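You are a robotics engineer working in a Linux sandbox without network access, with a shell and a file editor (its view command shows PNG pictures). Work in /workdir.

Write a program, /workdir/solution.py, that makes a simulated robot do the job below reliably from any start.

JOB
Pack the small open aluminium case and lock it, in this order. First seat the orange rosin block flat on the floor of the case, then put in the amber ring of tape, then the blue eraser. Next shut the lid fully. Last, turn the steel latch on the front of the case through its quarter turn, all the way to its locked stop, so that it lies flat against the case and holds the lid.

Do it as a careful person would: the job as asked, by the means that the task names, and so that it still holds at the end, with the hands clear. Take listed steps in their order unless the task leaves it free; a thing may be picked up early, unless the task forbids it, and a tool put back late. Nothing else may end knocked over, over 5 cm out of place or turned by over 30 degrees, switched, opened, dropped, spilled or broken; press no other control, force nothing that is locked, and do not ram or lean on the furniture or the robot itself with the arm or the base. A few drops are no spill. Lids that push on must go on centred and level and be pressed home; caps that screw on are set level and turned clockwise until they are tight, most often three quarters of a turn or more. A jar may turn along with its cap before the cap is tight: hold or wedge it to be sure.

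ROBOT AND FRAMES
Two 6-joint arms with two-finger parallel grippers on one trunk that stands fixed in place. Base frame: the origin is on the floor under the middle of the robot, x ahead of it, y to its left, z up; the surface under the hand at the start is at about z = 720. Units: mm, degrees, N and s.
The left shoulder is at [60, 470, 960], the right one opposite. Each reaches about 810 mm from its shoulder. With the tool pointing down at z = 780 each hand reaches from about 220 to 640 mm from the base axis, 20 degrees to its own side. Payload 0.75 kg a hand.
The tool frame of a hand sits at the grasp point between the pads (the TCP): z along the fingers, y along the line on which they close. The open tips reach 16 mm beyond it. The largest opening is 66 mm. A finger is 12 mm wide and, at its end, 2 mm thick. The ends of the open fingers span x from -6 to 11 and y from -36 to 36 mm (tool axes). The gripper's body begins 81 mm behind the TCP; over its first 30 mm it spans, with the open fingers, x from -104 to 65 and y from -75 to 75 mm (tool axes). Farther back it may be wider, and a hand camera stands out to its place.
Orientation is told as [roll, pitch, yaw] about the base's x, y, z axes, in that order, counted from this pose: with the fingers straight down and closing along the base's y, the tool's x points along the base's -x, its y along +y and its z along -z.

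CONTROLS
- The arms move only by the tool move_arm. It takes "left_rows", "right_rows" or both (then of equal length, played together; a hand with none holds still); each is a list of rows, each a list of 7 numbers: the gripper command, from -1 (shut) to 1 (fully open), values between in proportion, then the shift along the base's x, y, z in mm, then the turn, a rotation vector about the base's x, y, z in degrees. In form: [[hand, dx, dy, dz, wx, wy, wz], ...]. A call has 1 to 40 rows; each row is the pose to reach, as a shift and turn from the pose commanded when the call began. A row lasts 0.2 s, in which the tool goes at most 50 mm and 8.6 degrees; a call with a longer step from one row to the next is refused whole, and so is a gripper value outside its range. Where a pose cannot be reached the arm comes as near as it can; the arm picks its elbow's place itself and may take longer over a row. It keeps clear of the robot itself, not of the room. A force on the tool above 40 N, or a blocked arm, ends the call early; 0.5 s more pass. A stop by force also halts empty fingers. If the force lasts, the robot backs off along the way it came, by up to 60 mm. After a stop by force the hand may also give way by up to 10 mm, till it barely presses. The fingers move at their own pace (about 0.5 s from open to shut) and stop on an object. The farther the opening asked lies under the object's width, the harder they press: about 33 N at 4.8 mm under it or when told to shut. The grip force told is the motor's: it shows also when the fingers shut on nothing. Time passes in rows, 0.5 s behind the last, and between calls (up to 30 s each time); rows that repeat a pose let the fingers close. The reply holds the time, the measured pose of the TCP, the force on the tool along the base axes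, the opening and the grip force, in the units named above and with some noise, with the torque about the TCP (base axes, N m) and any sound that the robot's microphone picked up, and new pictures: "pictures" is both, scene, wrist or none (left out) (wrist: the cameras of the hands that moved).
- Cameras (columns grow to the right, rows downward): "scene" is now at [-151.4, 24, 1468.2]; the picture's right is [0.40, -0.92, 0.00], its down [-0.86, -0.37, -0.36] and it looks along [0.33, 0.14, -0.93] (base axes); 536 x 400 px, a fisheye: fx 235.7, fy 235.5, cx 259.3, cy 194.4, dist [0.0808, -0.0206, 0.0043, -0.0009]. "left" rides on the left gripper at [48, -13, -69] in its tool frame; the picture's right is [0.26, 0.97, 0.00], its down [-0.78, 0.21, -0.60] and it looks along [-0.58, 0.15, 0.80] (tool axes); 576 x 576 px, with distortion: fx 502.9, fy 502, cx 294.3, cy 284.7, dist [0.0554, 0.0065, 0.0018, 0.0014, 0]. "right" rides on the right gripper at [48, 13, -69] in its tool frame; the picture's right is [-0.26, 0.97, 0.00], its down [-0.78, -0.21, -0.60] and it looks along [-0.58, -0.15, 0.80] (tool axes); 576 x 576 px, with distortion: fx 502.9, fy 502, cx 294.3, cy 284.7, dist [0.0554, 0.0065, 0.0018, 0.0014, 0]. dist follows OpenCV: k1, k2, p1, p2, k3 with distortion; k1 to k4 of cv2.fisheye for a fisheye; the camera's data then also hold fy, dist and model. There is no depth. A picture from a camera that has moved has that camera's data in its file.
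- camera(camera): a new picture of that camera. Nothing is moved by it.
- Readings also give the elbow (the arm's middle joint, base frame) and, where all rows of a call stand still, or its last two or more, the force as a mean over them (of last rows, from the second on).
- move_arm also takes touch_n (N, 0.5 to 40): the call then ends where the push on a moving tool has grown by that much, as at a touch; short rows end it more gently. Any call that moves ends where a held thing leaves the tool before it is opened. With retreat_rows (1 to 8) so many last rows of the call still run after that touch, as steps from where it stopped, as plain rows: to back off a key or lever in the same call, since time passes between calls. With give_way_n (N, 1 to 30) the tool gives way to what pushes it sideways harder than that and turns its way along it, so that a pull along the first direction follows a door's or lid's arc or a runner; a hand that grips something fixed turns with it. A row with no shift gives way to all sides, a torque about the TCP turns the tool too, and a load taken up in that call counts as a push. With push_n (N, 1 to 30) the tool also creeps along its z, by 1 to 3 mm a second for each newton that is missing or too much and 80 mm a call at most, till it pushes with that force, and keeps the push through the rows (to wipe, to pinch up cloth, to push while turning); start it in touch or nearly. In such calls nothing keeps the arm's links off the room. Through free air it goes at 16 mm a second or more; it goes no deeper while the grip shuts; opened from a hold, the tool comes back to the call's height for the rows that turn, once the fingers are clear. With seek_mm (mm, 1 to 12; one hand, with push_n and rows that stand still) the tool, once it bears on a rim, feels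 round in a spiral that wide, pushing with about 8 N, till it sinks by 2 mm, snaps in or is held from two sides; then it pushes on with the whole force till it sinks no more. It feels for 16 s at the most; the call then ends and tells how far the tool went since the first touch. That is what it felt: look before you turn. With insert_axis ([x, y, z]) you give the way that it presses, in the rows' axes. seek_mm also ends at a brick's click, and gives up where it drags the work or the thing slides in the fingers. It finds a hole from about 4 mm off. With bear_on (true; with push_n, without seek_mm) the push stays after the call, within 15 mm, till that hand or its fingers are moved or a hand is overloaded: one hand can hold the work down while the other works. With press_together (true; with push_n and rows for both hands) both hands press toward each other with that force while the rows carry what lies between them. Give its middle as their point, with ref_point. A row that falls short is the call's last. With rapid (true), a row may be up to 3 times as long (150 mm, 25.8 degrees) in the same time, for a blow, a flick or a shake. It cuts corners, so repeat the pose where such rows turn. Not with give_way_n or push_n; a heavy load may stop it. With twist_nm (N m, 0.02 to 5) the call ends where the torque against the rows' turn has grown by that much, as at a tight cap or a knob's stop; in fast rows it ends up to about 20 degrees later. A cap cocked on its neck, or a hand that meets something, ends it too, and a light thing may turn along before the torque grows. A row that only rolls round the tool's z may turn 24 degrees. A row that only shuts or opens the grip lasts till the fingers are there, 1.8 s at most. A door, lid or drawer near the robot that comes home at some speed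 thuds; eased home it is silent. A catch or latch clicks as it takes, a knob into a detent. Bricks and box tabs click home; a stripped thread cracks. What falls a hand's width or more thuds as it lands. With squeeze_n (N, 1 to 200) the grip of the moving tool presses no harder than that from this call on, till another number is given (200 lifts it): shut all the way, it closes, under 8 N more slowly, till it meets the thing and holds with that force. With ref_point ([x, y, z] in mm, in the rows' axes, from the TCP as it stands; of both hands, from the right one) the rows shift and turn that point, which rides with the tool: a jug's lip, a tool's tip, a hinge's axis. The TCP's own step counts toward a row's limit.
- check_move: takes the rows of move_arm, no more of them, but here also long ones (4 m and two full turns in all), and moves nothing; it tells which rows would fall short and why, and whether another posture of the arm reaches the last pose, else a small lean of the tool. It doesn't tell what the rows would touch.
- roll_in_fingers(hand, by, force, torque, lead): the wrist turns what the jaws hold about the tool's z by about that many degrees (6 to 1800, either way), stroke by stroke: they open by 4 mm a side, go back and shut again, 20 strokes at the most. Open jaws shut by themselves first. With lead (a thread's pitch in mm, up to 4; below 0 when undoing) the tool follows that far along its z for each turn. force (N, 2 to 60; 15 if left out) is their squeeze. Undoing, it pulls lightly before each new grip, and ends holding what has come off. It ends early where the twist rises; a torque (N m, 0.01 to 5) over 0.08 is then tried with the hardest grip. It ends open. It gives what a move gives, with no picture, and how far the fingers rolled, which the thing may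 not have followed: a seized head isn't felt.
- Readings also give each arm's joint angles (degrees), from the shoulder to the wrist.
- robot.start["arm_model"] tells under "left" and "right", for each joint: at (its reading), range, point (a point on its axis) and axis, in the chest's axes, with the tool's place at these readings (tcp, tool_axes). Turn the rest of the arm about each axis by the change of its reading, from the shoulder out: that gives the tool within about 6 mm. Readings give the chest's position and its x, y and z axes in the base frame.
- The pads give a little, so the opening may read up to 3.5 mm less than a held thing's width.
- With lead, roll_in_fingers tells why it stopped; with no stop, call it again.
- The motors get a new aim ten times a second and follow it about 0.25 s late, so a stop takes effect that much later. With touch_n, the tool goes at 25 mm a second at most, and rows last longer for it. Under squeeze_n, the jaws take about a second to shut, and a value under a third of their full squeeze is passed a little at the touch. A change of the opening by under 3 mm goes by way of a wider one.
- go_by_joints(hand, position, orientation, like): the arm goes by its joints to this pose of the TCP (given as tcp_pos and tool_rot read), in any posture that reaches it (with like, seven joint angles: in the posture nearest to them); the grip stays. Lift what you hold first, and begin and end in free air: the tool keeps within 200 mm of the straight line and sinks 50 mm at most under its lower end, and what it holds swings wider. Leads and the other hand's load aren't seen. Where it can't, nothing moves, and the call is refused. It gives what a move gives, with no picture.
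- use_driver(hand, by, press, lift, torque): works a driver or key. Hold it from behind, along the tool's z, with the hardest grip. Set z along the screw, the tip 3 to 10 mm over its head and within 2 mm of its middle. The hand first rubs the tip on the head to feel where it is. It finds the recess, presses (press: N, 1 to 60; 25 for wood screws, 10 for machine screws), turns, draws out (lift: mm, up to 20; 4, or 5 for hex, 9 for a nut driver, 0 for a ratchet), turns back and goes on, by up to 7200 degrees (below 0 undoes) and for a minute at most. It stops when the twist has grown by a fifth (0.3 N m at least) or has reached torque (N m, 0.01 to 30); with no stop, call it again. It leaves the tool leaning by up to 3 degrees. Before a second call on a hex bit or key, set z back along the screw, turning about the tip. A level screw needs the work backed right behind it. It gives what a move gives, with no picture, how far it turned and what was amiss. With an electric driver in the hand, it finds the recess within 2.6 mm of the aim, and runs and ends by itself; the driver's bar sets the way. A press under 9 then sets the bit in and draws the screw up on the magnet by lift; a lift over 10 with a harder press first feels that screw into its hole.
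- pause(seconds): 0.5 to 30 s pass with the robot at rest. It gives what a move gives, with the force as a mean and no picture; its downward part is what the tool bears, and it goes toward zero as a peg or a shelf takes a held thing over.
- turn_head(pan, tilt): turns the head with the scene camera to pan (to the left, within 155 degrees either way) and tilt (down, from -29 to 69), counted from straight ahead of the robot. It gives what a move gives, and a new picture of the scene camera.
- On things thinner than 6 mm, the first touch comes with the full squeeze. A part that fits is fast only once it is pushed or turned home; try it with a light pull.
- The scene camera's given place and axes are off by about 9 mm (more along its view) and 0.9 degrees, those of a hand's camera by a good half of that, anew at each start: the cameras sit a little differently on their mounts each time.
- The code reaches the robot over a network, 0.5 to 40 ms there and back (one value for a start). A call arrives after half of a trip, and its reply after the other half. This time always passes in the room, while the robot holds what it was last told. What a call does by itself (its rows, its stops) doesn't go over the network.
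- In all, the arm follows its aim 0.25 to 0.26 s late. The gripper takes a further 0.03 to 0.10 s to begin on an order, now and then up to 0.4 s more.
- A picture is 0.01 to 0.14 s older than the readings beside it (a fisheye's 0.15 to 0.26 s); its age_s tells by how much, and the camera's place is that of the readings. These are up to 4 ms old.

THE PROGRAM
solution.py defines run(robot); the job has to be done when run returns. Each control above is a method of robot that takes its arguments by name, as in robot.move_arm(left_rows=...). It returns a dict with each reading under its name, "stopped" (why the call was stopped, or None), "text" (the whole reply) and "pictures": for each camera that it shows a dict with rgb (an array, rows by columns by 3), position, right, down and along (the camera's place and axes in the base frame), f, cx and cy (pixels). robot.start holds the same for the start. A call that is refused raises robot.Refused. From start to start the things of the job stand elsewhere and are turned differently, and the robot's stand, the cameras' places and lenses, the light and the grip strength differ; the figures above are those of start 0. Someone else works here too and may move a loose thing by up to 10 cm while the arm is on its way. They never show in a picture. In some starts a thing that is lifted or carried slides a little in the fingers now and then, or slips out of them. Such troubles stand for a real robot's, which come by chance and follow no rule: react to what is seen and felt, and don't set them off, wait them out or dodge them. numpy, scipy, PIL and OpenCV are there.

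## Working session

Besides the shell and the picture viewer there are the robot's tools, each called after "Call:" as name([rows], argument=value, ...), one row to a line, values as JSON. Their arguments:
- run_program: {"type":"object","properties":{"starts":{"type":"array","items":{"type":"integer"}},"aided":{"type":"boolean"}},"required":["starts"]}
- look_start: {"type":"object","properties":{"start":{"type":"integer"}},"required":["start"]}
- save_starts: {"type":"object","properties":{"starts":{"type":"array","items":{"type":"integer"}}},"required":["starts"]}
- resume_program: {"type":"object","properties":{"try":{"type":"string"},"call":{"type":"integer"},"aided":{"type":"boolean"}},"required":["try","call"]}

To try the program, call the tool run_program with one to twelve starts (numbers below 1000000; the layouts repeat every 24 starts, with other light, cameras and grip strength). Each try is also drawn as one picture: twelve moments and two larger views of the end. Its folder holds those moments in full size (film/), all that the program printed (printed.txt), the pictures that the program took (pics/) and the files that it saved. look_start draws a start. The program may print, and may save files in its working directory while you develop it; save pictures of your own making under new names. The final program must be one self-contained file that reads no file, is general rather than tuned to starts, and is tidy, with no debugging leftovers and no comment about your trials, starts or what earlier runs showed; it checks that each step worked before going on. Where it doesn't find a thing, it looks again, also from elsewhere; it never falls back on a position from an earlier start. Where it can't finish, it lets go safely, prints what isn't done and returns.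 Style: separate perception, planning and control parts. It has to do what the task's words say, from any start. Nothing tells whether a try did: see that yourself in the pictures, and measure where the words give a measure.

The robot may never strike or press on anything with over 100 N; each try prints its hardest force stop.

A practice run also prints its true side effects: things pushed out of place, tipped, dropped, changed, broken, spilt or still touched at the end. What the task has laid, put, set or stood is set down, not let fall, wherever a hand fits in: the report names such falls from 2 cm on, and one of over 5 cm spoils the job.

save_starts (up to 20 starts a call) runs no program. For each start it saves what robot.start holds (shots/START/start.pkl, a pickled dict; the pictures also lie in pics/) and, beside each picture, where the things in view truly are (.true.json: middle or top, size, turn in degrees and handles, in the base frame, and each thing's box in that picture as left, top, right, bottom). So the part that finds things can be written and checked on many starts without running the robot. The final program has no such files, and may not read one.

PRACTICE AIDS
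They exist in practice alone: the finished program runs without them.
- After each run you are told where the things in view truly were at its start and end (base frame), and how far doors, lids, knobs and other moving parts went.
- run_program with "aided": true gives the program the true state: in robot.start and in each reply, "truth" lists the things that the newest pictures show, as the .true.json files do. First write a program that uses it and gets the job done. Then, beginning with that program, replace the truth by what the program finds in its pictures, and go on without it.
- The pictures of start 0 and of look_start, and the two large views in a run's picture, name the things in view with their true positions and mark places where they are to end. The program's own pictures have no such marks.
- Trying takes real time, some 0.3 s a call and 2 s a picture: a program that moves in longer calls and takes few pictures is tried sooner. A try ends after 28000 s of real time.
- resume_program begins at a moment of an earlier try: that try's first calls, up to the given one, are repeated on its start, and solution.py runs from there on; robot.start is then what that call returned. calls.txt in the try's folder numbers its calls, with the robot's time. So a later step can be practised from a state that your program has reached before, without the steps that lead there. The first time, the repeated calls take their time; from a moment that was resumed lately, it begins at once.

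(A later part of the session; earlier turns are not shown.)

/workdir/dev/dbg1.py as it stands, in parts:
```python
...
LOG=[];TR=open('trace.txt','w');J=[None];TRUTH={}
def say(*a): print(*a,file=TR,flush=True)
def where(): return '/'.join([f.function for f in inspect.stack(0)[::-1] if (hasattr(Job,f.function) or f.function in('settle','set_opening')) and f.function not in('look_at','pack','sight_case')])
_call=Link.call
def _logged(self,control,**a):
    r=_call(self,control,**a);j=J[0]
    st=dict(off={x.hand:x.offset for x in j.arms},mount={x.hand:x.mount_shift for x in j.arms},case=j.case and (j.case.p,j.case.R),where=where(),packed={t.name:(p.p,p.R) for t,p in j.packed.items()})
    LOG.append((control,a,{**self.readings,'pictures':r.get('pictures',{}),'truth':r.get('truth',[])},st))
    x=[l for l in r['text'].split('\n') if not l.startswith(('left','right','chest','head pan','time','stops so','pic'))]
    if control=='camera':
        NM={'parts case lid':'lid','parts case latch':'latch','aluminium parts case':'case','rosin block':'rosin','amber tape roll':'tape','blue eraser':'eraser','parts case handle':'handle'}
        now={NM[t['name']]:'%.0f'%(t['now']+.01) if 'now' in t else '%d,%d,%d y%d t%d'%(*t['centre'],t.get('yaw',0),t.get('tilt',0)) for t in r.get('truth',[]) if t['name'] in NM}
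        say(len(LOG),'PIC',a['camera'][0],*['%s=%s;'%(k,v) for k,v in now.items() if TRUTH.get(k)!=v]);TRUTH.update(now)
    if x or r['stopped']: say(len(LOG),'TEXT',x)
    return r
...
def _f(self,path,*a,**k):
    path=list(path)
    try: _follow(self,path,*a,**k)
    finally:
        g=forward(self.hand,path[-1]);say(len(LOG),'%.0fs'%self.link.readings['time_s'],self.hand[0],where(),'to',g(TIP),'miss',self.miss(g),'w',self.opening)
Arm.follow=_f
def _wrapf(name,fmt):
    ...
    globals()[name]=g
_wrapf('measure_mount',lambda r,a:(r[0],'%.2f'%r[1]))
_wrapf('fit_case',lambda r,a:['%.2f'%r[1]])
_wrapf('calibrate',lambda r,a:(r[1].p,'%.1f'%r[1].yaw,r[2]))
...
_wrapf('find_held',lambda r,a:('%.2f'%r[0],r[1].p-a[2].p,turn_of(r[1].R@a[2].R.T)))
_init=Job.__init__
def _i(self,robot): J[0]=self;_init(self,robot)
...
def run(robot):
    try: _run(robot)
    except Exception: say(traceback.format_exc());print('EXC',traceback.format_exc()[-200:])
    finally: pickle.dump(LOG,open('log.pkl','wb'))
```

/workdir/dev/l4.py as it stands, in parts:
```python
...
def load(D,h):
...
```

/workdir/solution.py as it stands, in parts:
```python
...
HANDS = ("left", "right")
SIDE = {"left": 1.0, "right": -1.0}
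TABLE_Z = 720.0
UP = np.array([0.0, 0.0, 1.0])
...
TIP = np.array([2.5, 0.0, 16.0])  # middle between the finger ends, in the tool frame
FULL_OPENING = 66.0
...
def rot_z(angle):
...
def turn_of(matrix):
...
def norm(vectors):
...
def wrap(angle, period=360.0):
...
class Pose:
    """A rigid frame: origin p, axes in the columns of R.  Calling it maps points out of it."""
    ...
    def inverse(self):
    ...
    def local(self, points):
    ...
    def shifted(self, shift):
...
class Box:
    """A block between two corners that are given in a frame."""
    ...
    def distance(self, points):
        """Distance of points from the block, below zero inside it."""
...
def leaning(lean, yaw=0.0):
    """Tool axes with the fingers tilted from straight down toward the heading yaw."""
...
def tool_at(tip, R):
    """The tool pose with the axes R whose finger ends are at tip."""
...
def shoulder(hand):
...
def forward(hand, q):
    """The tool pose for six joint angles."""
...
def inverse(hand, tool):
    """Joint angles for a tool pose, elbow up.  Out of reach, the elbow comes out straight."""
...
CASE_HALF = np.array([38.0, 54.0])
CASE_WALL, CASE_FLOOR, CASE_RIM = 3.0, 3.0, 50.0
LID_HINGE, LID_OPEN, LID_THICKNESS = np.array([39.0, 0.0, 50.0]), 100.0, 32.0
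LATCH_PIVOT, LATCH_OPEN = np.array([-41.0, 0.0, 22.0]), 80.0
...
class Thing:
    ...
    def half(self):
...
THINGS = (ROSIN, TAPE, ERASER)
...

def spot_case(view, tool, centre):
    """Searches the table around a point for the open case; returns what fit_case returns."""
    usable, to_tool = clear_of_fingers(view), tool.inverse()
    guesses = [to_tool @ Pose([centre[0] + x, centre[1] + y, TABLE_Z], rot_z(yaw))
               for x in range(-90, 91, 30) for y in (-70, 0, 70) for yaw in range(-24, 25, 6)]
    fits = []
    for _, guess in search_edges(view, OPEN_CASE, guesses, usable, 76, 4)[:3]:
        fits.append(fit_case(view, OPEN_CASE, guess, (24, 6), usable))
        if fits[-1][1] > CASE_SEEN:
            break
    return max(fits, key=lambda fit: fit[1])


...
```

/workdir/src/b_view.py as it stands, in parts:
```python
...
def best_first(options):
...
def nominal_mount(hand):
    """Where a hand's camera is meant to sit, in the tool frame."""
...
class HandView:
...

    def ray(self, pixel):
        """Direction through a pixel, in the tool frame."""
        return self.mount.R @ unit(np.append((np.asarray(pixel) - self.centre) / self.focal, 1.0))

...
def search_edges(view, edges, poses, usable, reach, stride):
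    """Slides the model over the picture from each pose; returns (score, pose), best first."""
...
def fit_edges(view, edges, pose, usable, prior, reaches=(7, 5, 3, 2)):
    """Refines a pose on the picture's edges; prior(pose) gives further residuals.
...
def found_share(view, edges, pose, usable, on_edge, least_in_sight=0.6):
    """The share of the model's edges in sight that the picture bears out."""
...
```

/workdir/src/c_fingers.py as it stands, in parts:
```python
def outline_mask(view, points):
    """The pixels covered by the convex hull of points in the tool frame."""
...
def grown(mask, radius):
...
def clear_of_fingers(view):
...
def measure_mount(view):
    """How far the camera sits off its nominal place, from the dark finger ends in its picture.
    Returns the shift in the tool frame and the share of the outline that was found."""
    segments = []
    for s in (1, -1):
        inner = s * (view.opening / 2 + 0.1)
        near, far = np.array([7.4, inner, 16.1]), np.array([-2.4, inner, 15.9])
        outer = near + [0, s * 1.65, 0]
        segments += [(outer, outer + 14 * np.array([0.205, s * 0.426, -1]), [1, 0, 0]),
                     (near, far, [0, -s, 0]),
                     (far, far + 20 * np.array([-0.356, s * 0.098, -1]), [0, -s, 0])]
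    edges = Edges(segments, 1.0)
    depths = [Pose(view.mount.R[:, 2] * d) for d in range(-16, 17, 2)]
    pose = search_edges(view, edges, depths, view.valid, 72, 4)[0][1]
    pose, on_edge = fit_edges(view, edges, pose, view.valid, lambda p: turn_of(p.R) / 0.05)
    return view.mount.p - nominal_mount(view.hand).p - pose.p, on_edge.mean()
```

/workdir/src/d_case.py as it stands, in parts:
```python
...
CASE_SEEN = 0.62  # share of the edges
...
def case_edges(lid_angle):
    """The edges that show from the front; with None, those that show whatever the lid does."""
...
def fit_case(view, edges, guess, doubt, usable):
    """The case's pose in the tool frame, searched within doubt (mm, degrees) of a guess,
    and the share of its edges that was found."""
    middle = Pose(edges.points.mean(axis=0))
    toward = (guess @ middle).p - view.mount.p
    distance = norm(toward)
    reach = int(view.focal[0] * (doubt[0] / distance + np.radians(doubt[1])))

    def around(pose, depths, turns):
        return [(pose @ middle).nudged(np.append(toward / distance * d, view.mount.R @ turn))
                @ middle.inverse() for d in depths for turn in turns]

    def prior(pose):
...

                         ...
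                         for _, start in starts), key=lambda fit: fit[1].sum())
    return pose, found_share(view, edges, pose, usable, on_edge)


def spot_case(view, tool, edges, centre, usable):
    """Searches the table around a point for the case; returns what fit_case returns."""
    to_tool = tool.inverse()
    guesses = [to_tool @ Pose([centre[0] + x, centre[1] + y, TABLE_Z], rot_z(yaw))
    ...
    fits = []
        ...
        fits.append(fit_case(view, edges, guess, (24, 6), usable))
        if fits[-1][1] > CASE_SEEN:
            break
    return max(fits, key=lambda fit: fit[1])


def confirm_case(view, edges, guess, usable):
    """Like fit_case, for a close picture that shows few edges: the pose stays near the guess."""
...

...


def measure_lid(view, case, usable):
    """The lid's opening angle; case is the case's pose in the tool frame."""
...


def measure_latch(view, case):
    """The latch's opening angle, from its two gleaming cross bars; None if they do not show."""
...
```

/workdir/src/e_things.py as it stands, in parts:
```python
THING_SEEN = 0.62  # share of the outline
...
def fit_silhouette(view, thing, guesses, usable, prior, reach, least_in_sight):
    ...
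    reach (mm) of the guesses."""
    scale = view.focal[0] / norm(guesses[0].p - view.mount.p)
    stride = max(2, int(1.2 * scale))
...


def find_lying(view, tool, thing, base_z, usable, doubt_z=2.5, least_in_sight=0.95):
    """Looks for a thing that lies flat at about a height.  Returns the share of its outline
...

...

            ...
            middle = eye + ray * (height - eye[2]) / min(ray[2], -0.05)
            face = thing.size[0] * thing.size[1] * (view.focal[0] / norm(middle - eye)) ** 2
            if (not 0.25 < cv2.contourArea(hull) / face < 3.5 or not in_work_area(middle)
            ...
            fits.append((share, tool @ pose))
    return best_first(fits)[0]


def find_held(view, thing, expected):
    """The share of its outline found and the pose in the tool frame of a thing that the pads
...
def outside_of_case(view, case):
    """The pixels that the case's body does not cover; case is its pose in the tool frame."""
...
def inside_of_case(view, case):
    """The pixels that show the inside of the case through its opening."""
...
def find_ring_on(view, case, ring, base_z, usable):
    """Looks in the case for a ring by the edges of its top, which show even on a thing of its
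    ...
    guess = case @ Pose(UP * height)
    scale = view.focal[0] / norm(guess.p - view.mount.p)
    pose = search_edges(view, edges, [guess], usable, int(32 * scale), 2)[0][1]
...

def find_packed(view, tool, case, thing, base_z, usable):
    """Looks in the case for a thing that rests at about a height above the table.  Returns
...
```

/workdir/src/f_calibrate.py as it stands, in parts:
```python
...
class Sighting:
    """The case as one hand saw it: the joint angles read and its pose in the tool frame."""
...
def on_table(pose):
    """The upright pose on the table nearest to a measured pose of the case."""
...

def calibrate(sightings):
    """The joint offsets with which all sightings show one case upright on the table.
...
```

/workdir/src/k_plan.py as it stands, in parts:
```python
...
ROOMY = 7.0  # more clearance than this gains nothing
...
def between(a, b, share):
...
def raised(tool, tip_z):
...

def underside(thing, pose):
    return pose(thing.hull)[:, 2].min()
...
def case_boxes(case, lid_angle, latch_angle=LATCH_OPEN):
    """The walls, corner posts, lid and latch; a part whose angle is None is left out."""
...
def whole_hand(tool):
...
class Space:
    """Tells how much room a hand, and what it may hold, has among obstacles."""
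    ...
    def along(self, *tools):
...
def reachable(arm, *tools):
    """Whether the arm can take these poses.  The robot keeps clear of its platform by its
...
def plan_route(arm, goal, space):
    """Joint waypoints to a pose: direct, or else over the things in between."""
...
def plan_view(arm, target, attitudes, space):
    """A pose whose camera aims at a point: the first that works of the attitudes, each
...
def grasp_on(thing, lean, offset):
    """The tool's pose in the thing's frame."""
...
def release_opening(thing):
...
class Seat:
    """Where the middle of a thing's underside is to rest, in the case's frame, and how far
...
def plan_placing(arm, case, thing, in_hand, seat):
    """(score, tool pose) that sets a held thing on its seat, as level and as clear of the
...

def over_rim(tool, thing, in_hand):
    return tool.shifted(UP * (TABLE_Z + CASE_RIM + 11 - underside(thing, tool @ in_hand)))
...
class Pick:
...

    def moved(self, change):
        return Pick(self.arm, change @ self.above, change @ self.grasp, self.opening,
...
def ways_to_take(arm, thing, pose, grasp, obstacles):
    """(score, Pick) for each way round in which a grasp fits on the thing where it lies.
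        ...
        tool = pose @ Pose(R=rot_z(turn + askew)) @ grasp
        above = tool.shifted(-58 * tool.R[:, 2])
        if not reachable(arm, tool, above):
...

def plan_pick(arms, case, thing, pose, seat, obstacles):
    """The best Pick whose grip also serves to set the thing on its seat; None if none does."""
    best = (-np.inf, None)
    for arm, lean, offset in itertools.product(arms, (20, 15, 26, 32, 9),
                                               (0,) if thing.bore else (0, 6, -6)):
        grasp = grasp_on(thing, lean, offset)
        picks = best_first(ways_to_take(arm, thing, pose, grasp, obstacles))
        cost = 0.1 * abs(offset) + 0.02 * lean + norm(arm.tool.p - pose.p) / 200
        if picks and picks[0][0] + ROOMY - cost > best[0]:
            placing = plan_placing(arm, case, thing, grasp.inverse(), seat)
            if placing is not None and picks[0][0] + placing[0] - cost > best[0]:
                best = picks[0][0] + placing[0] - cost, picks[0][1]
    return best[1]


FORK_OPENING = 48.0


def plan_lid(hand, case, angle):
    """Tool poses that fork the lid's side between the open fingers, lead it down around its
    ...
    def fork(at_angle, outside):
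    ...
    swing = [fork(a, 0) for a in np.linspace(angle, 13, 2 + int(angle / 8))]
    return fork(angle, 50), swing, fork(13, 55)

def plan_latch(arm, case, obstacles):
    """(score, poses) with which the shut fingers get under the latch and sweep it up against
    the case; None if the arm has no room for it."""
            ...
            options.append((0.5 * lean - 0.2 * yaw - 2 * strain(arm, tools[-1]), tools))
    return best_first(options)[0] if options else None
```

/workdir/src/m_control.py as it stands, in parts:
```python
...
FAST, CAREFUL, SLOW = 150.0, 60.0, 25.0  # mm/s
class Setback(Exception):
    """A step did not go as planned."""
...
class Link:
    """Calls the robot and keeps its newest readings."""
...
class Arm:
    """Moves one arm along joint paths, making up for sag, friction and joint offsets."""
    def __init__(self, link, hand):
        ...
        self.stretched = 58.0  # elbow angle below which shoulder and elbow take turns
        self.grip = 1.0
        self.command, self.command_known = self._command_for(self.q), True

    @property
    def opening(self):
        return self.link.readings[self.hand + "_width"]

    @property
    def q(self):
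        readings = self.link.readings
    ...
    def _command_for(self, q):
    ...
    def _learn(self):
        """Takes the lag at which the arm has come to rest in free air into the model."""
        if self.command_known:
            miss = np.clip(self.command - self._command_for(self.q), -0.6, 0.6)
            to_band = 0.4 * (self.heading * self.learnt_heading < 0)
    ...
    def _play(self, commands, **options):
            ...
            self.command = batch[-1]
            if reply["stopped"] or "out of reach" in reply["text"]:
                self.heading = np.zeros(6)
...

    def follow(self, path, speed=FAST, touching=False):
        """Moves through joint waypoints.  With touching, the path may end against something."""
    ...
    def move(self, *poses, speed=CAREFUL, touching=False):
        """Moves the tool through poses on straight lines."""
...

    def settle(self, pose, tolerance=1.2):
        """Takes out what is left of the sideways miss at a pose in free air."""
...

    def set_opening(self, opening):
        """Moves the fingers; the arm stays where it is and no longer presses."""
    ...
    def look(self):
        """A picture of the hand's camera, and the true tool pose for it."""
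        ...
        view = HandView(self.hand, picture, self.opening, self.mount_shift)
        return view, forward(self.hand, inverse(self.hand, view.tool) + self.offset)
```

View /workdir/pics/m.png

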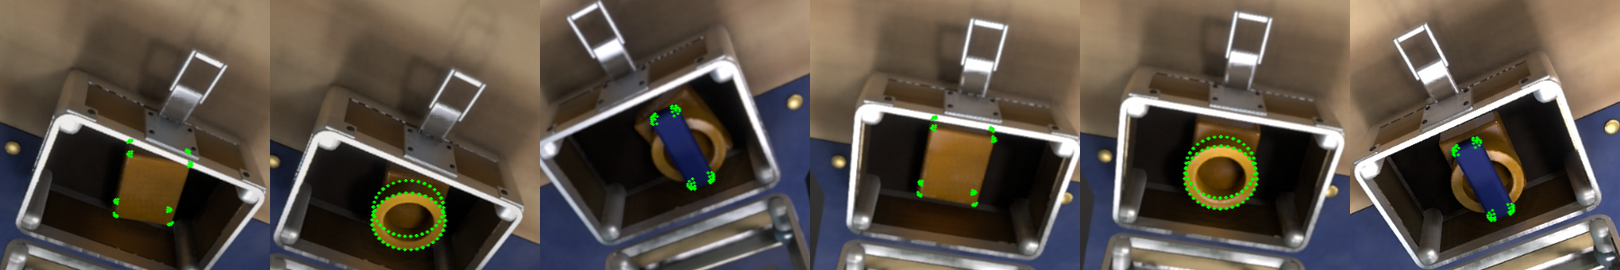

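```bash
cd /workdir && python3 - <<'EOF'
def sub(p,a,b):
    s=open(p).read();assert s.count(a)==1,(p,a,s.count(a));open(p,'w').write(s.replace(a,b))
def cut(p,a,b,new):
    s=open(p).read();i=s.index(a);j=s.index(b,i) if b else len(s);open(p,'w').write(s[:i]+new+s[j:])
cut('src/d_case.py','def confirm_case','def measure_lid','''def case_in_place(view, edges, expected, usable):
    """Whether the few edges in a close picture show the case where it is expected."""
    def prior(pose):
        change = expected.inverse() @ pose
        return np.append((change(UP * CASE_RIM) - UP * CASE_RIM) / [2.0, 2.0, 1.0],
                         turn_of(change.R) / 0.5)

    scale = view.scale_at(expected(UP * CASE_RIM))
    starts = [expected @ Pose([x, y, 0]) for x in range(-4, 5, 2) for y in range(-4, 5, 2)]
    start = search_edges(view, edges, starts, usable, 0, int(scale))[0][1]
    pose, on_edge = fit_edges(view, edges, start, usable, prior, scale * np.array([2, 1.4, 1.0]))
    return found_share(view, edges, pose, usable, on_edge, 0.05) > 0.5


''')
sub('src/b_view.py','''    def ray(self''','''    def scale_at(self, point):
        """Pixels per mm at a point in the tool frame."""
        return self.focal[0] / norm(point - self.mount.p)

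    def ray(self''')
sub('src/e_things.py','view.focal[0] / norm(guesses[0].p - view.mount.p)','view.scale_at(guesses[0].p)')
sub('src/e_things.py','view.focal[0] / norm(guess.p - view.mount.p)','view.scale_at(guess.p)')
sub('src/e_things.py','(view.focal[0] / norm(middle - eye)) ** 2','view.scale_at(to_tool(middle)) ** 2')
sub('src/k_plan.py','above = tool.shifted(-58 * tool.R[:, 2])','above = tool @ Pose([9, 0, -58])')
sub('src/k_plan.py','''    def moved(self''','''    @property
    def near(self):
        return between(self.grasp, self.above, 0.33)

    def moved(self''')
sub('src/k_plan.py','''def over_rim(''','''def plan_resting(arm, thing, in_hand, obstacles):
    """A tool pose that lays a held thing on a free spot of the table, where it is easy to take
    anew; None if there is none."""
    space, side = Space(obstacles, FULL_OPENING, (thing, in_hand)), SIDE[arm.hand]
    for yaw, x, y in itertools.product((20, 50, -10), (330, 280, 380), (210, 270, 150, 330)):
        posed = Pose([x, side * y, TABLE_Z + thing.half[2]], rot_z(-side * yaw))
        tool = posed @ in_hand.inverse()
        above = tool.shifted(30 * UP)
        if reachable(arm, above, tool) and space.along(above, tool) > 15:
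            return tool
    return None


def over_rim(''')
cut('src/k_plan.py','def plan_pick','FORK_OPENING =','''def plan_pick(arms, case, thing, pose, seat, obstacles):
    """The best Pick whose grip also serves to set the thing on its seat, if one is given;
    None if there is none."""
    best = (-np.inf, None)
    leans = (20, 15, 26, 32, 9) if seat else (0, 10, 20, 30, 40, -10, -20, -30)
    for arm, lean, offset in itertools.product(arms, leans, (0,) if thing.bore else (0, 6, -6)):
        grasp = grasp_on(thing, lean, offset)
        picks = best_first(ways_to_take(arm, thing, pose, grasp, obstacles))
        cost = 0.1 * abs(offset) + 0.02 * abs(lean) + norm(arm.tool.p - pose.p) / 200
        if picks and picks[0][0] + ROOMY - cost > best[0]:
            placing = plan_placing(arm, case, thing, grasp.inverse(), seat) if seat else (ROOMY,)
            if placing is not None and picks[0][0] + placing[0] - cost > best[0]:
                best = picks[0][0] + placing[0] - cost, picks[0][1]
    return best[1]


''')
sub('src/k_plan.py','FORK_OPENING = 48.0','FORK_OPENING = 54.0')
sub('src/k_plan.py','''    return fork(angle, 50), swing, fork(13, 55)''','''    return [fork(angle, 50)] + swing + [fork(8, 8), fork(8, 55)]''')
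p='src/m_control.py'
cut(p,'    def settle(','    def set_opening','''    def lower(self, goal):
        """Lowers the hand through a pose until something holds it up.
        Returns how far above the pose that was."""
        start = self.miss(goal)[2]
        for height in (36, 22, 9, -5, -9, -13):
            if height < start - 6:
                aim = goal.shifted(height * UP)
                self.move(aim, speed=SLOW, touching=True)
                if self.miss(aim)[2] > (7 if height > 0 else 3):
                    break
                if height > 0:
                    self._learn()
        return self.miss(goal)[2]

''')
sub(p,'miss = np.clip(self.command - self._command_for(self.q), -0.6, 0.6)','miss = 0.6 * np.clip(self.command - self._command_for(self.q), -0.8, 0.8)')
cut(p,'            if reply["stopped"] or','    def follow','''            trouble = reply["stopped"] or next((s for s in SHORTFALLS if s in reply["text"]), None)
            if trouble:
                self.heading = np.zeros(6)
                self.command, self.command_known = self._command_for(self.q), False
                self.stretched += 15 * ("force" in trouble)
                raise Setback(f"the {self.hand} arm stopped ({trouble})")

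''')
sub(p,'''# mm/s
''','''# mm/s
SHORTFALLS = ("out of reach", "would meet")
''')
sub(p,'''        self.grip = 1.0
''','''        self.grip = 1.0
        self.load = None  # the thing in the fingers and its pose in the tool frame
''')
EOF
cat > src/p_job.py <<'EOF'


# ======================================================================================
# Job
# ======================================================================================

# Attitudes of a looking hand: lean, yaw toward the other arm's side, distance.
WIDE_VIEWS = [(12, 0, 370), (5, 15, 350)]
FRONT_VIEWS = [(18, 0, 215), (24, 10, 230), (30, 20, 250), (36, 30, 260)]
CALIBRATION_VIEWS = [[(10, 0, 260), (18, 5, 260), (26, 15, 260)],
                     [(12, 42, 215), (20, 42, 230)],
                     [(24, -12, 185), (24, 0, 195), (28, 15, 215)]]
STEEP_VIEWS = [(lean, yaw, 235) for lean in range(-10, 31, 5) for yaw in (25, 40)]
SURVEY_VIEWS = [(lean, yaw, distance) for distance in (320, 280) for lean in (-20, -10, 0, 10)
                for yaw in (0, 30)]


class Workplace:
    """Moves the hands about and keeps up what is known of the scene."""

    def __init__(self, robot):
        self.link = Link(robot)
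        self.arms = [Arm(self.link, hand) for hand in HANDS]
        self.case = None
        self.lid_angle = LID_OPEN
        self.lying = {}  # thing yet to be packed: pose in the base frame
        self.packed = {}  # thing: pose in the case's frame

    def obstacles(self, arm=None, without=None, latch_angle=LATCH_OPEN):
        boxes = [Box(pose, -thing.half, thing.half) for thing, pose in self.lying.items()
                 if thing is not without]
        if self.case is not None:
            boxes += case_boxes(self.case, self.lid_angle, latch_angle)
        if arm is not None:
            boxes += [whole_hand(other.tool) for other in self.arms if other is not arm]
        return boxes

    def arms_near(self, point):
        return sorted(self.arms, key=lambda arm: norm(arm.tool.p - point))

    def arm_for(self, point):
        return min(self.arms, key=lambda arm: norm(shoulder(arm.hand) - point))

    # ---- moving about ----

    def open_wide(self, arm):
        """Draws an empty hand up until it has room, and opens it."""
        if arm.opening < FULL_OPENING - 2:
            space = Space(self.obstacles(), FULL_OPENING)
            rise = next((z for z in range(0, 100, 10) if space.along(arm.tool.shifted(z * UP)) > 3),
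                        100)
            if rise:
                arm.move(arm.tool.shifted(rise * UP))
            arm.set_opening(FULL_OPENING)

    def park(self, arm):
        rest = Pose([300, 340 * SIDE[arm.hand], 890], leaning(-20))
        if norm(arm.tool.p - rest.p) > 25:
            arm.follow(plan_route(arm, rest, Space(self.obstacles(arm), arm.opening)))

    def travel(self, arm, goal):
        """Takes a hand to a pose in free air, with the other hand out of the way."""
        for other in self.arms:
            if other is not arm:
                self.park(other)
        arm.follow(plan_route(arm, goal, Space(self.obstacles(arm), arm.opening, arm.load)),
                   FAST if arm.load is None else 0.7 * FAST)

    def look_at(self, arm, target, attitudes):
        goal = plan_view(arm, target, attitudes, Space(self.obstacles(), FULL_OPENING))
        if goal is None:
            raise Setback("there is no place to look from")
        self.open_wide(arm)
        self.travel(arm, goal)
        return arm.look()

    # ---- getting to know the hands ----

    def calibrate_cameras(self):
        """Measures where each hand's camera sits, against several stretches of the table."""
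        for arm in self.arms:
            self.park(arm)
        for arm in self.arms:
            fits = []
            while len(fits) < 4:
                if fits:
                    self.travel(arm, arm.tool.shifted([0, -60 * SIDE[arm.hand], -15]))
                fits = best_first(fits + [measure_mount(arm.look()[0])])
                if fits[0][0] > 0.8 or any(norm(fit[1] - fits[0][1]) < 1 for fit in fits[1:]):
                    break
            arm.mount_shift = fits[0][1]

    def calibrate_arms(self):
        """Finds the case, and from several views of it the arms' joint offsets."""
        sightings = [self.search_case()]

        def adopt():
            offsets, self.case, misses = calibrate(sightings)
            for each in self.arms:
                each.offset = offsets[each.hand]
            return misses

        adopt()
        for arm in self.arms_near(self.case.p):
            for attitudes in CALIBRATION_VIEWS:
                known = any(sighting.hand == arm.hand for sighting in sightings)
                view, tool = self.look_at(arm, self.case(UP * CASE_RIM), attitudes)
                share, case = fit_case(view, case_edges(self.lid_angle), tool.inverse() @ self.case,
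                                       (12, 4) if known else (24, 7), clear_of_fingers(view))
                if share > CASE_SEEN:
                    sightings.append(Sighting(arm.hand, inverse(arm.hand, view.tool), case))
                    adopt()
        misses = adopt()
        good = [sighting.hand for sighting, miss in zip(sightings, misses) if miss < 5]
        if min(good.count(hand) for hand in HANDS) < 2 or misses.max() > 15:
            for arm in self.arms:
                arm.offset = np.zeros(6)
            raise Setback("the views of the case do not agree")

    # ---- finding the case and the things ----

    def search_case(self):
        """Looks over the table until the case shows; notes it and returns that Sighting."""
        for x, y in ((470, 10), (470, -70), (470, 110), (380, -10), (470, -180), (470, 220)):
            target = np.array([x, y, TABLE_Z + CASE_RIM])
            arm = self.arm_for(target)
            view, tool = self.look_at(arm, target, WIDE_VIEWS)
            share, case = spot_case(view, tool, case_edges(self.lid_angle), target)
            if share > CASE_SEEN:
                self.case = on_table(tool @ case)
                return Sighting(arm.hand, inverse(arm.hand, view.tool), case)
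        raise Setback("the case is not to be seen")

    def view_case(self, arm, attitudes):
        """Looks at the case, searching anew if it has been moved, and notes how it and its lid
        stand.  Returns the view, its tool pose and the case's pose in the tool frame."""
        for searched in (False, True):
            view, tool = self.look_at(arm, self.case([-15, 0, 45]), attitudes)
            usable, expected = clear_of_fingers(view), tool.inverse() @ self.case
            for lid_angle, doubt in ((self.lid_angle, (12, 3)), (self.lid_angle, (24, 12)),
                                     (None, (18, 9))):
                share, case = fit_case(view, case_edges(lid_angle), expected, doubt, usable)
                if share > CASE_SEEN and stands_upright(tool @ case):
                    self.case = on_table(tool @ case)
                    self.lid_angle = measure_lid(view, case, usable)
                    return view, tool, case
            if not searched:
                self.search_case()
        raise Setback("the case cannot be made out")

    def note_things(self, view, tool):
        """Notes the unpacked things that a picture shows, on the table or in the case.
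        Returns them."""
        usable, seen = clear_of_fingers(view), []
        beside_case = usable & outside_of_case(view, tool.inverse() @ self.case)
        unpacked = [thing for thing in THINGS if thing not in self.packed]
        for thing in unpacked:
            fits = [find_lying(view, tool, thing, TABLE_Z, beside_case)]
            if thing is unpacked[0]:
                fits += [find_in_case(view, tool, self.case, thing, level, usable) for level in
                         [CASE_FLOOR] + [top_side(*below) for below in self.packed.items()]]
            share, pose = best_first(fits)[0]
            if share > THING_SEEN:
                self.lying[thing] = Pose(pose.p, rot_z(pose.yaw))
                seen.append(thing)
        return seen

    def survey(self, wanted, near):
        """Looks over the table, from a point outward, until the wanted things have shown."""
        missing = set(wanted)
        rounds = [[(330, y) for y in (-270, -135, 0, 135, 270)],
                  [(x, y) for x in (250, 470) for y in (-330, -200, -70, 70, 200, 330)]]
        for places in rounds:
            for place in sorted(places, key=lambda p: norm(p - near[:2])):
                target = np.array([*place, TABLE_Z])
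                with contextlib.suppress(Setback):
                    view, tool = self.look_at(self.arm_for(target), target, SURVEY_VIEWS)
                    missing -= set(self.note_things(view, tool))
                if not missing:
                    return

    def locate(self, thing, near):
        """Looks for a thing in the case, if the point is close to it, and then on the table."""
        self.lying.pop(thing, None)
        if norm((near - self.case.p)[:2]) < 120:
            for arm in self.arms_near(self.case.p):
                if thing in self.note_things(*self.view_case(arm, STEEP_VIEWS)[:2]):
                    return
        self.survey([thing], near)

    def in_case(self, thing):
        return (np.abs(self.case.local(self.lying[thing].p)[:2]) < CASE_HALF).all()


class Job(Workplace):
    """The steps of the job.  Each raises Setback where it has not worked, and may be run anew."""

    def __init__(self, robot):
        super().__init__(robot)
        self.last_place = np.array([330.0, 0.0, TABLE_Z])  # where a search for a thing begins

    # ---- taking a thing ----

    def seat_for(self, thing):
        """The floor for the first thing, the top of the highest one for the others."""
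        if not self.packed:
            return Seat(UP * CASE_FLOOR, 7.0)
        below, pose = max(self.packed.items(), key=lambda item: top_side(*item))
        room = CASE_HALF - CASE_WALL - 7 - thing.half[:2]
        return Seat(np.append(np.clip(pose.p[:2], -room, room), top_side(below, pose)), 2.0)

    def aim_afresh(self, thing, pick):
        """Looks at the thing.  Returns the Pick moved to where it shows, or None if that needs
        a new plan."""
        before = self.lying[thing]
        if thing not in self.note_things(*pick.arm.look()):
            return None
        seen = self.lying[thing]
        turn = 0.0 if thing.bore else wrap(seen.yaw - before.yaw, 180)
        pick = pick.moved(Pose(seen.p, rot_z(turn)) @ Pose(-before.p))
        room = Space(self.obstacles(without=thing), pick.opening).along(pick.above, pick.grasp)
        return pick if norm(seen.p - before.p) < 7 and abs(turn) < 6 and room > 0.5 else None

    def close_in(self, thing):
        """Brings a hand down to just short of the thing, looking on the way.
        Returns the Pick, or None if there is no way to take the thing."""
        for _ in range(4):
            pose, obstacles = self.lying[thing], self.obstacles(without=thing)
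            self.last_place = pose.p
            planned = (plan_pick(self.arms, self.case, thing, pose, self.seat_for(thing), obstacles)
                       or plan_pick(self.arms, self.case, thing, pose, None, obstacles))
            if planned is None:
                return None
            arm = planned.arm
            self.open_wide(arm)
            self.travel(arm, planned.above)
            pick = self.aim_afresh(thing, planned)
            if self.lying[thing] is pose:
                del self.lying[thing]
                raise Setback(f"the {thing.name} is no longer where it was")
            if pick is not None:
                arm.set_opening(pick.opening)
                arm.move(pick.near)
                final = self.aim_afresh(thing, pick)
                if final is not None:
                    return final
                arm.move(pick.above)
        raise Setback(f"the {thing.name} does not stay put")

    def take(self, thing, pick):
        arm = pick.arm
        arm.move(pick.grasp, speed=SLOW, touching=True)
        if 1.0 < arm.miss(pick.grasp)[2] < 4.5:
            arm.move(pick.grasp.shifted(-UP * arm.miss(pick.grasp)[2]), speed=SLOW, touching=True)
        miss = arm.miss(pick.grasp) @ arm.tool.R * [1, 0, 1]
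        if norm(miss) < 4.5:
            arm.set_opening(0)
        if not -5 < arm.opening - thing.size[1] < 2.5:
            arm.set_opening(pick.opening)
            arm.move(pick.above)
            raise Setback(f"the fingers missed the {thing.name}")
        del self.lying[thing]
        arm.load = thing, pick.in_hand.shifted(-miss)
        arm.move(*pick.way_up)

    def check_load(self, arm):
        """Looks at what the hand holds; returns whether it has slid in the fingers."""
        thing, expected = arm.load
        share, pose = find_held(arm.look()[0], thing, expected)
        if not arm.holding:
            raise Setback(f"the {thing.name} has left the fingers")
        slid = share > THING_SEEN and (norm(pose.p - expected.p) > 3
                                       or norm(turn_of(pose.R @ expected.R.T)) > 4)
        if slid:
            arm.load = thing, pose
        return slid

    # ---- setting it down ----

    def let_go(self, arm):
        """Opens the fingers a little and draws them out; returns where the thing was left."""
        thing, in_hand = arm.load
        pose, arm.load = arm.tool @ in_hand, None
        self.last_place = pose.p
        arm.set_opening(release_opening(thing))
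        arm.move(raised(arm.tool, TABLE_Z + CASE_RIM + 15))
        return pose

    def bring_over_seat(self, arm):
        """Carries the held thing over its seat; returns the tool pose that sets it down."""
        self.check_load(arm)
        for _ in range(4):
            thing, in_hand = arm.load
            placing = plan_placing(arm, self.case, thing, in_hand, self.seat_for(thing))
            if placing is None:
                raise Setback(f"the {thing.name} does not go in as it is held")
            above = over_rim(placing[1], thing, in_hand)
            if norm(arm.miss(above)) > 6 or norm(turn_of(above.R @ arm.tool.R.T)) > 3:
                self.travel(arm, above.shifted(6 * UP))
                arm.move(above, speed=SLOW)
                if self.check_load(arm):
                    continue
            return placing[1]
        raise Setback(f"the {thing.name} keeps sliding in the fingers")

    def set_in_case(self, arm):
        """Sets the held thing on its seat; returns its pose in the case's frame, as felt."""
        goal = self.bring_over_seat(arm)
        (thing, in_hand), (view, tool) = arm.load, arm.last_look
        usable = clear_of_fingers(view) & ~grown(outline_mask(view, in_hand(thing.hull)), 8)
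        if not case_in_place(view, case_edges(self.lid_angle), tool.inverse() @ self.case, usable):
            raise Setback("the case is not where it was")
        if abs(arm.lower(goal)) > 7:
            raise Setback(f"the {thing.name} did not come to rest on its seat")
        return self.case.inverse() @ self.let_go(arm)

    def empty_hands(self):
        """Lays a thing that is still held on the table, or notes where it was lost."""
        for arm in self.arms:
            if arm.holding:
                thing, in_hand = arm.load
                goal = plan_resting(arm, thing, in_hand, self.obstacles())
                if goal is None:
                    goal = arm.tool.shifted(UP * (TABLE_Z - underside(thing, arm.tool @ in_hand)))
                else:
                    self.travel(arm, goal.shifted(30 * UP))
                arm.lower(goal)
                self.let_go(arm)
                self.view_case(arm, FRONT_VIEWS)
            elif arm.load is not None:
                self.last_place, arm.load = arm.tool(TIP), None

    def pack(self, thing):
        self.empty_hands()
        if thing not in self.lying:
            self.locate(thing, self.last_place)
        if thing not in self.lying:
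            raise Setback(f"the {thing.name} is not to be seen")
        pick = self.close_in(thing)
        if pick is not None:
            self.take(thing, pick)
            felt = self.set_in_case(pick.arm)
            self.locate(thing, self.case.p)
            self.lying.setdefault(thing, self.case @ felt)
        if not self.in_case(thing):
            raise Setback(f"the {thing.name} is still outside the case")
        self.packed[thing] = self.case.inverse() @ self.lying.pop(thing)

    # ---- shutting and locking ----

    def shut_lid(self):
        for arm in self.arms_near(self.case.p):
            beside, *swing, eased, away = tools = plan_lid(arm.hand, self.case, self.lid_angle)
            if reachable(arm, *tools):
                break
        else:
            raise Setback("the lid is out of reach")
        if self.lid_angle > 20:
            self.travel(arm, beside)
            arm.set_opening(FORK_OPENING)
            arm.move(between(beside, swing[0], 0.5))
            try:
                arm.move(swing[0], speed=SLOW)
                arm.move(*swing[1:-2], speed=SLOW)
                arm.move(*swing[-2:], eased, speed=SLOW, touching=True)
                self.lid_angle = 0
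            finally:
                arm.move(arm.tool.shifted(away.p - eased.p), speed=SLOW)
        self.view_case(arm, FRONT_VIEWS)
        if self.lid_angle > 1:
            raise Setback(f"the lid stands open by {self.lid_angle} degrees")

    def lock_latch(self):
        for arm in self.arms_near(self.case.p):
            tools = plan_latch(arm, self.case, self.obstacles(latch_angle=None))
            if tools is not None:
                break
        else:
            raise Setback("the latch is out of reach")
        clicks, axes = self.link.clicks, tools[-1].R
        arm.set_opening(0)
        self.travel(arm, tools[0])
        arm.move(between(tools[0], tools[1], 0.7))
        try:
            arm.move(*tools[1:3], speed=SLOW)
            arm.move(*tools[3:], speed=SLOW, touching=True)
            for x in (-47, -44, -41):
                clicked = self.link.clicks > clicks
                arm.move(tool_at(self.case([x, 0, 48]), axes), speed=SLOW, touching=True)
                if clicked:
                    break
        finally:
            arm.move(arm.tool.shifted(self.case.R @ [-45, 0, 10]))
        view, _, case = self.view_case(arm, FRONT_VIEWS)
        angle = measure_latch(view, case)
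        locked = self.link.clicks > clicks if angle is None else angle <= 2
        if not locked or self.lid_angle > 1:
            raise Setback("the latch is not at its stop")


def persist(step, tries):
    """Runs a step, anew after each setback, until it has worked."""
    for tries_left in reversed(range(tries)):
        try:
            return step()
        except Setback as setback:
            if not tries_left:
                raise
            print(f"{setback}; trying again")


def run(robot):
    job = Job(robot)
    steps = [("measure the cameras", job.calibrate_cameras, 3),
             ("find the case", job.calibrate_arms, 4),
             ("find the things", lambda: job.survey(THINGS, job.last_place), 1),
             *((f"pack the {t.name}", functools.partial(job.pack, t), 9) for t in THINGS),
             ("shut the lid", job.shut_lid, 4),
             ("lock the latch", job.lock_latch, 4)]
    try:
        while steps:
            persist(*steps[0][1:])
            del steps[0]
        print("The case is packed, shut and locked.")
    except Setback as setback:
        print(f"Gave up: {setback}.  Not done: {', '.join(step[0] for step in steps)}.")
    for last_step in [job.empty_hands] + [functools.partial(job.park, arm) for arm in job.arms]:
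        with contextlib.suppress(Setback):
            persist(last_step, 3)
EOF
cat > dev/ed.py <<'EOF'
def sub(p,a,b):
    s=open(p).read();assert s.count(a)==1,(p,a,s.count(a));open(p,'w').write(s.replace(a,b))
def cut(p,a,b,new):
    s=open(p).read();i=s.index(a);j=s.index(b,i) if b else len(s);open(p,'w').write(s[:i]+new+s[j:])
EOF
cat > /tmp/e.py <<'EOF'
exec(open('dev/ed.py').read())
p='src/m_control.py'
sub(p,'''    @property
    def q(self)''','''    @property
    def holding(self):
        return self.load is not None and self.opening > 0.4 * self.load[0].size[1]

    @property
    def q(self)''')
sub(p,'''        return view, forward(self.hand, inverse(self.hand, view.tool) + self.offset)''','''        self.last_look = view, forward(self.hand, inverse(self.hand, view.tool) + self.offset)
        return self.last_look''')
sub(p,'''        self.load = None ''','''        self.last_look = None
        self.load = None ''')
sub('src/c_fingers.py','Returns the shift in the tool frame and the share of the outline that was found.','Returns the share of their outline that was found and the shift in the tool frame.')
sub('src/c_fingers.py','return view.mount.p - nominal_mount(view.hand).p - pose.p, on_edge.mean()','return on_edge.mean(), view.mount.p - nominal_mount(view.hand).p - pose.p')
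p='src/d_case.py'
sub(p,'''The case's pose in the tool frame, searched within doubt (mm, degrees) of a guess,
    and the share of its edges that was found.''','''The share of its edges found, and the case's pose in the tool frame, searched within
    doubt (mm, degrees) of a guess.''')
sub(p,'return pose, found_share(view, edges, pose, usable, on_edge)\n','return found_share(view, edges, pose, usable, on_edge), pose\n')
sub(p,'centre, usable):','centre):')
sub(p,'    to_tool = tool.inverse()','    usable, to_tool = clear_of_fingers(view), tool.inverse()')
sub(p,'fits[-1][1] > CASE','fits[-1][0] > CASE')
sub(p,'return max(fits, key=lambda fit: fit[1])','return best_first(fits)[0]')
cut('src/e_things.py','def find_packed',None,'''def find_in_case(view, tool, case, thing, level, usable):
    """Looks in the case for a thing that rests at about a level above the table.
    Returns what find_lying returns."""
    seen_case = tool.inverse() @ case
    usable = usable & inside_of_case(view, seen_case)
    if not usable.any():
        return 0.0, None
    if thing.bore:
        share, pose = find_ring_on(view, seen_case, thing, level, usable)
        return share, case @ pose
    return find_lying(view, tool, thing, case.p[2] + level, usable, 1.5, 0.45)
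''')
sub('src/f_calibrate.py','def calibrate(','''def stands_upright(pose):
    return pose.tilt < 6 and abs(pose.p[2] - TABLE_Z) < 12


def calibrate(''')
p='src/k_plan.py'
sub(p,'''def underside(''','''def top_side(thing, pose):
    return pose(thing.hull)[:, 2].max()


def underside(''')
sub(p,'(score, poses) with which the shut','Tool poses with which the shut')
sub(p,'return best_first(options)[0] if','return best_first(options)[0][1] if')
p='dev/dbg1.py'
sub(p,"('settle','set_opening')) and f.function not in('look_at','pack','sight_case')","('lower','set_opening')) and f.function not in('look_at','pack')")
sub(p,"where=where(),","where=where(),ctl={x.hand:(x.command,x.heading.copy(),x.bias,x.band,x.command_known) for x in j.arms},load={x.hand:(x.load[0].name,x.load[1].p,x.load[1].R) for x in j.arms if x.load},lid=j.lid_angle,")
sub(p,"(r[0],'%.2f'%r[1])","(r[1],'%.2f'%r[0])")
sub(p,"['%.2f'%r[1]]","['%.2f'%r[0]]")
sub(p,"g=forward(self.hand,path[-1]);","g=forward(self.hand,path[-1]);MOV.append((self.hand,where(),self.command,self.heading.copy(),self.q,self.offset,path[-1],a,k,self.load is not None));")
sub(p,"LOG=[];","LOG=[];MOV=[];")
sub(p,"_init=Job","""_wrapf('find_ring_on',lambda r,a:r[0]>.4 and ('%.2f'%r[0],r[1].p))
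for n in('measure_lid','measure_latch','case_in_place'): _wrapf(n,lambda r,a:[r])
_wrapf('plan_pick',lambda r,a:[r and (r.arm.hand,'lean %.0f'%(180-r.grasp.tilt),r.opening),a[4] is not None])
_init=Job""")
sub(p,"pickle.dump(LOG,open('log.pkl','wb'))","pickle.dump(LOG,open('log.pkl','wb'));pickle.dump(MOV,open('mov.pkl','wb'))")
sub(p,"if x or r['stopped']:","x=[l for l in x if l!='taken']\n    if x or r['stopped']:")
EOF
python3 /tmp/e.py && cat src/*.py dev/dbg1.py > solution.py && python3 -m pyflakes solution.py; python3 -c "import solution"; df -h /workdir | tail -1; du -sh runs/012_start0
```

```text
/dev/vda        252G  1.9G   80G   3% /
51M	runs/012_start0
python3.13: No module named pyflakes
```

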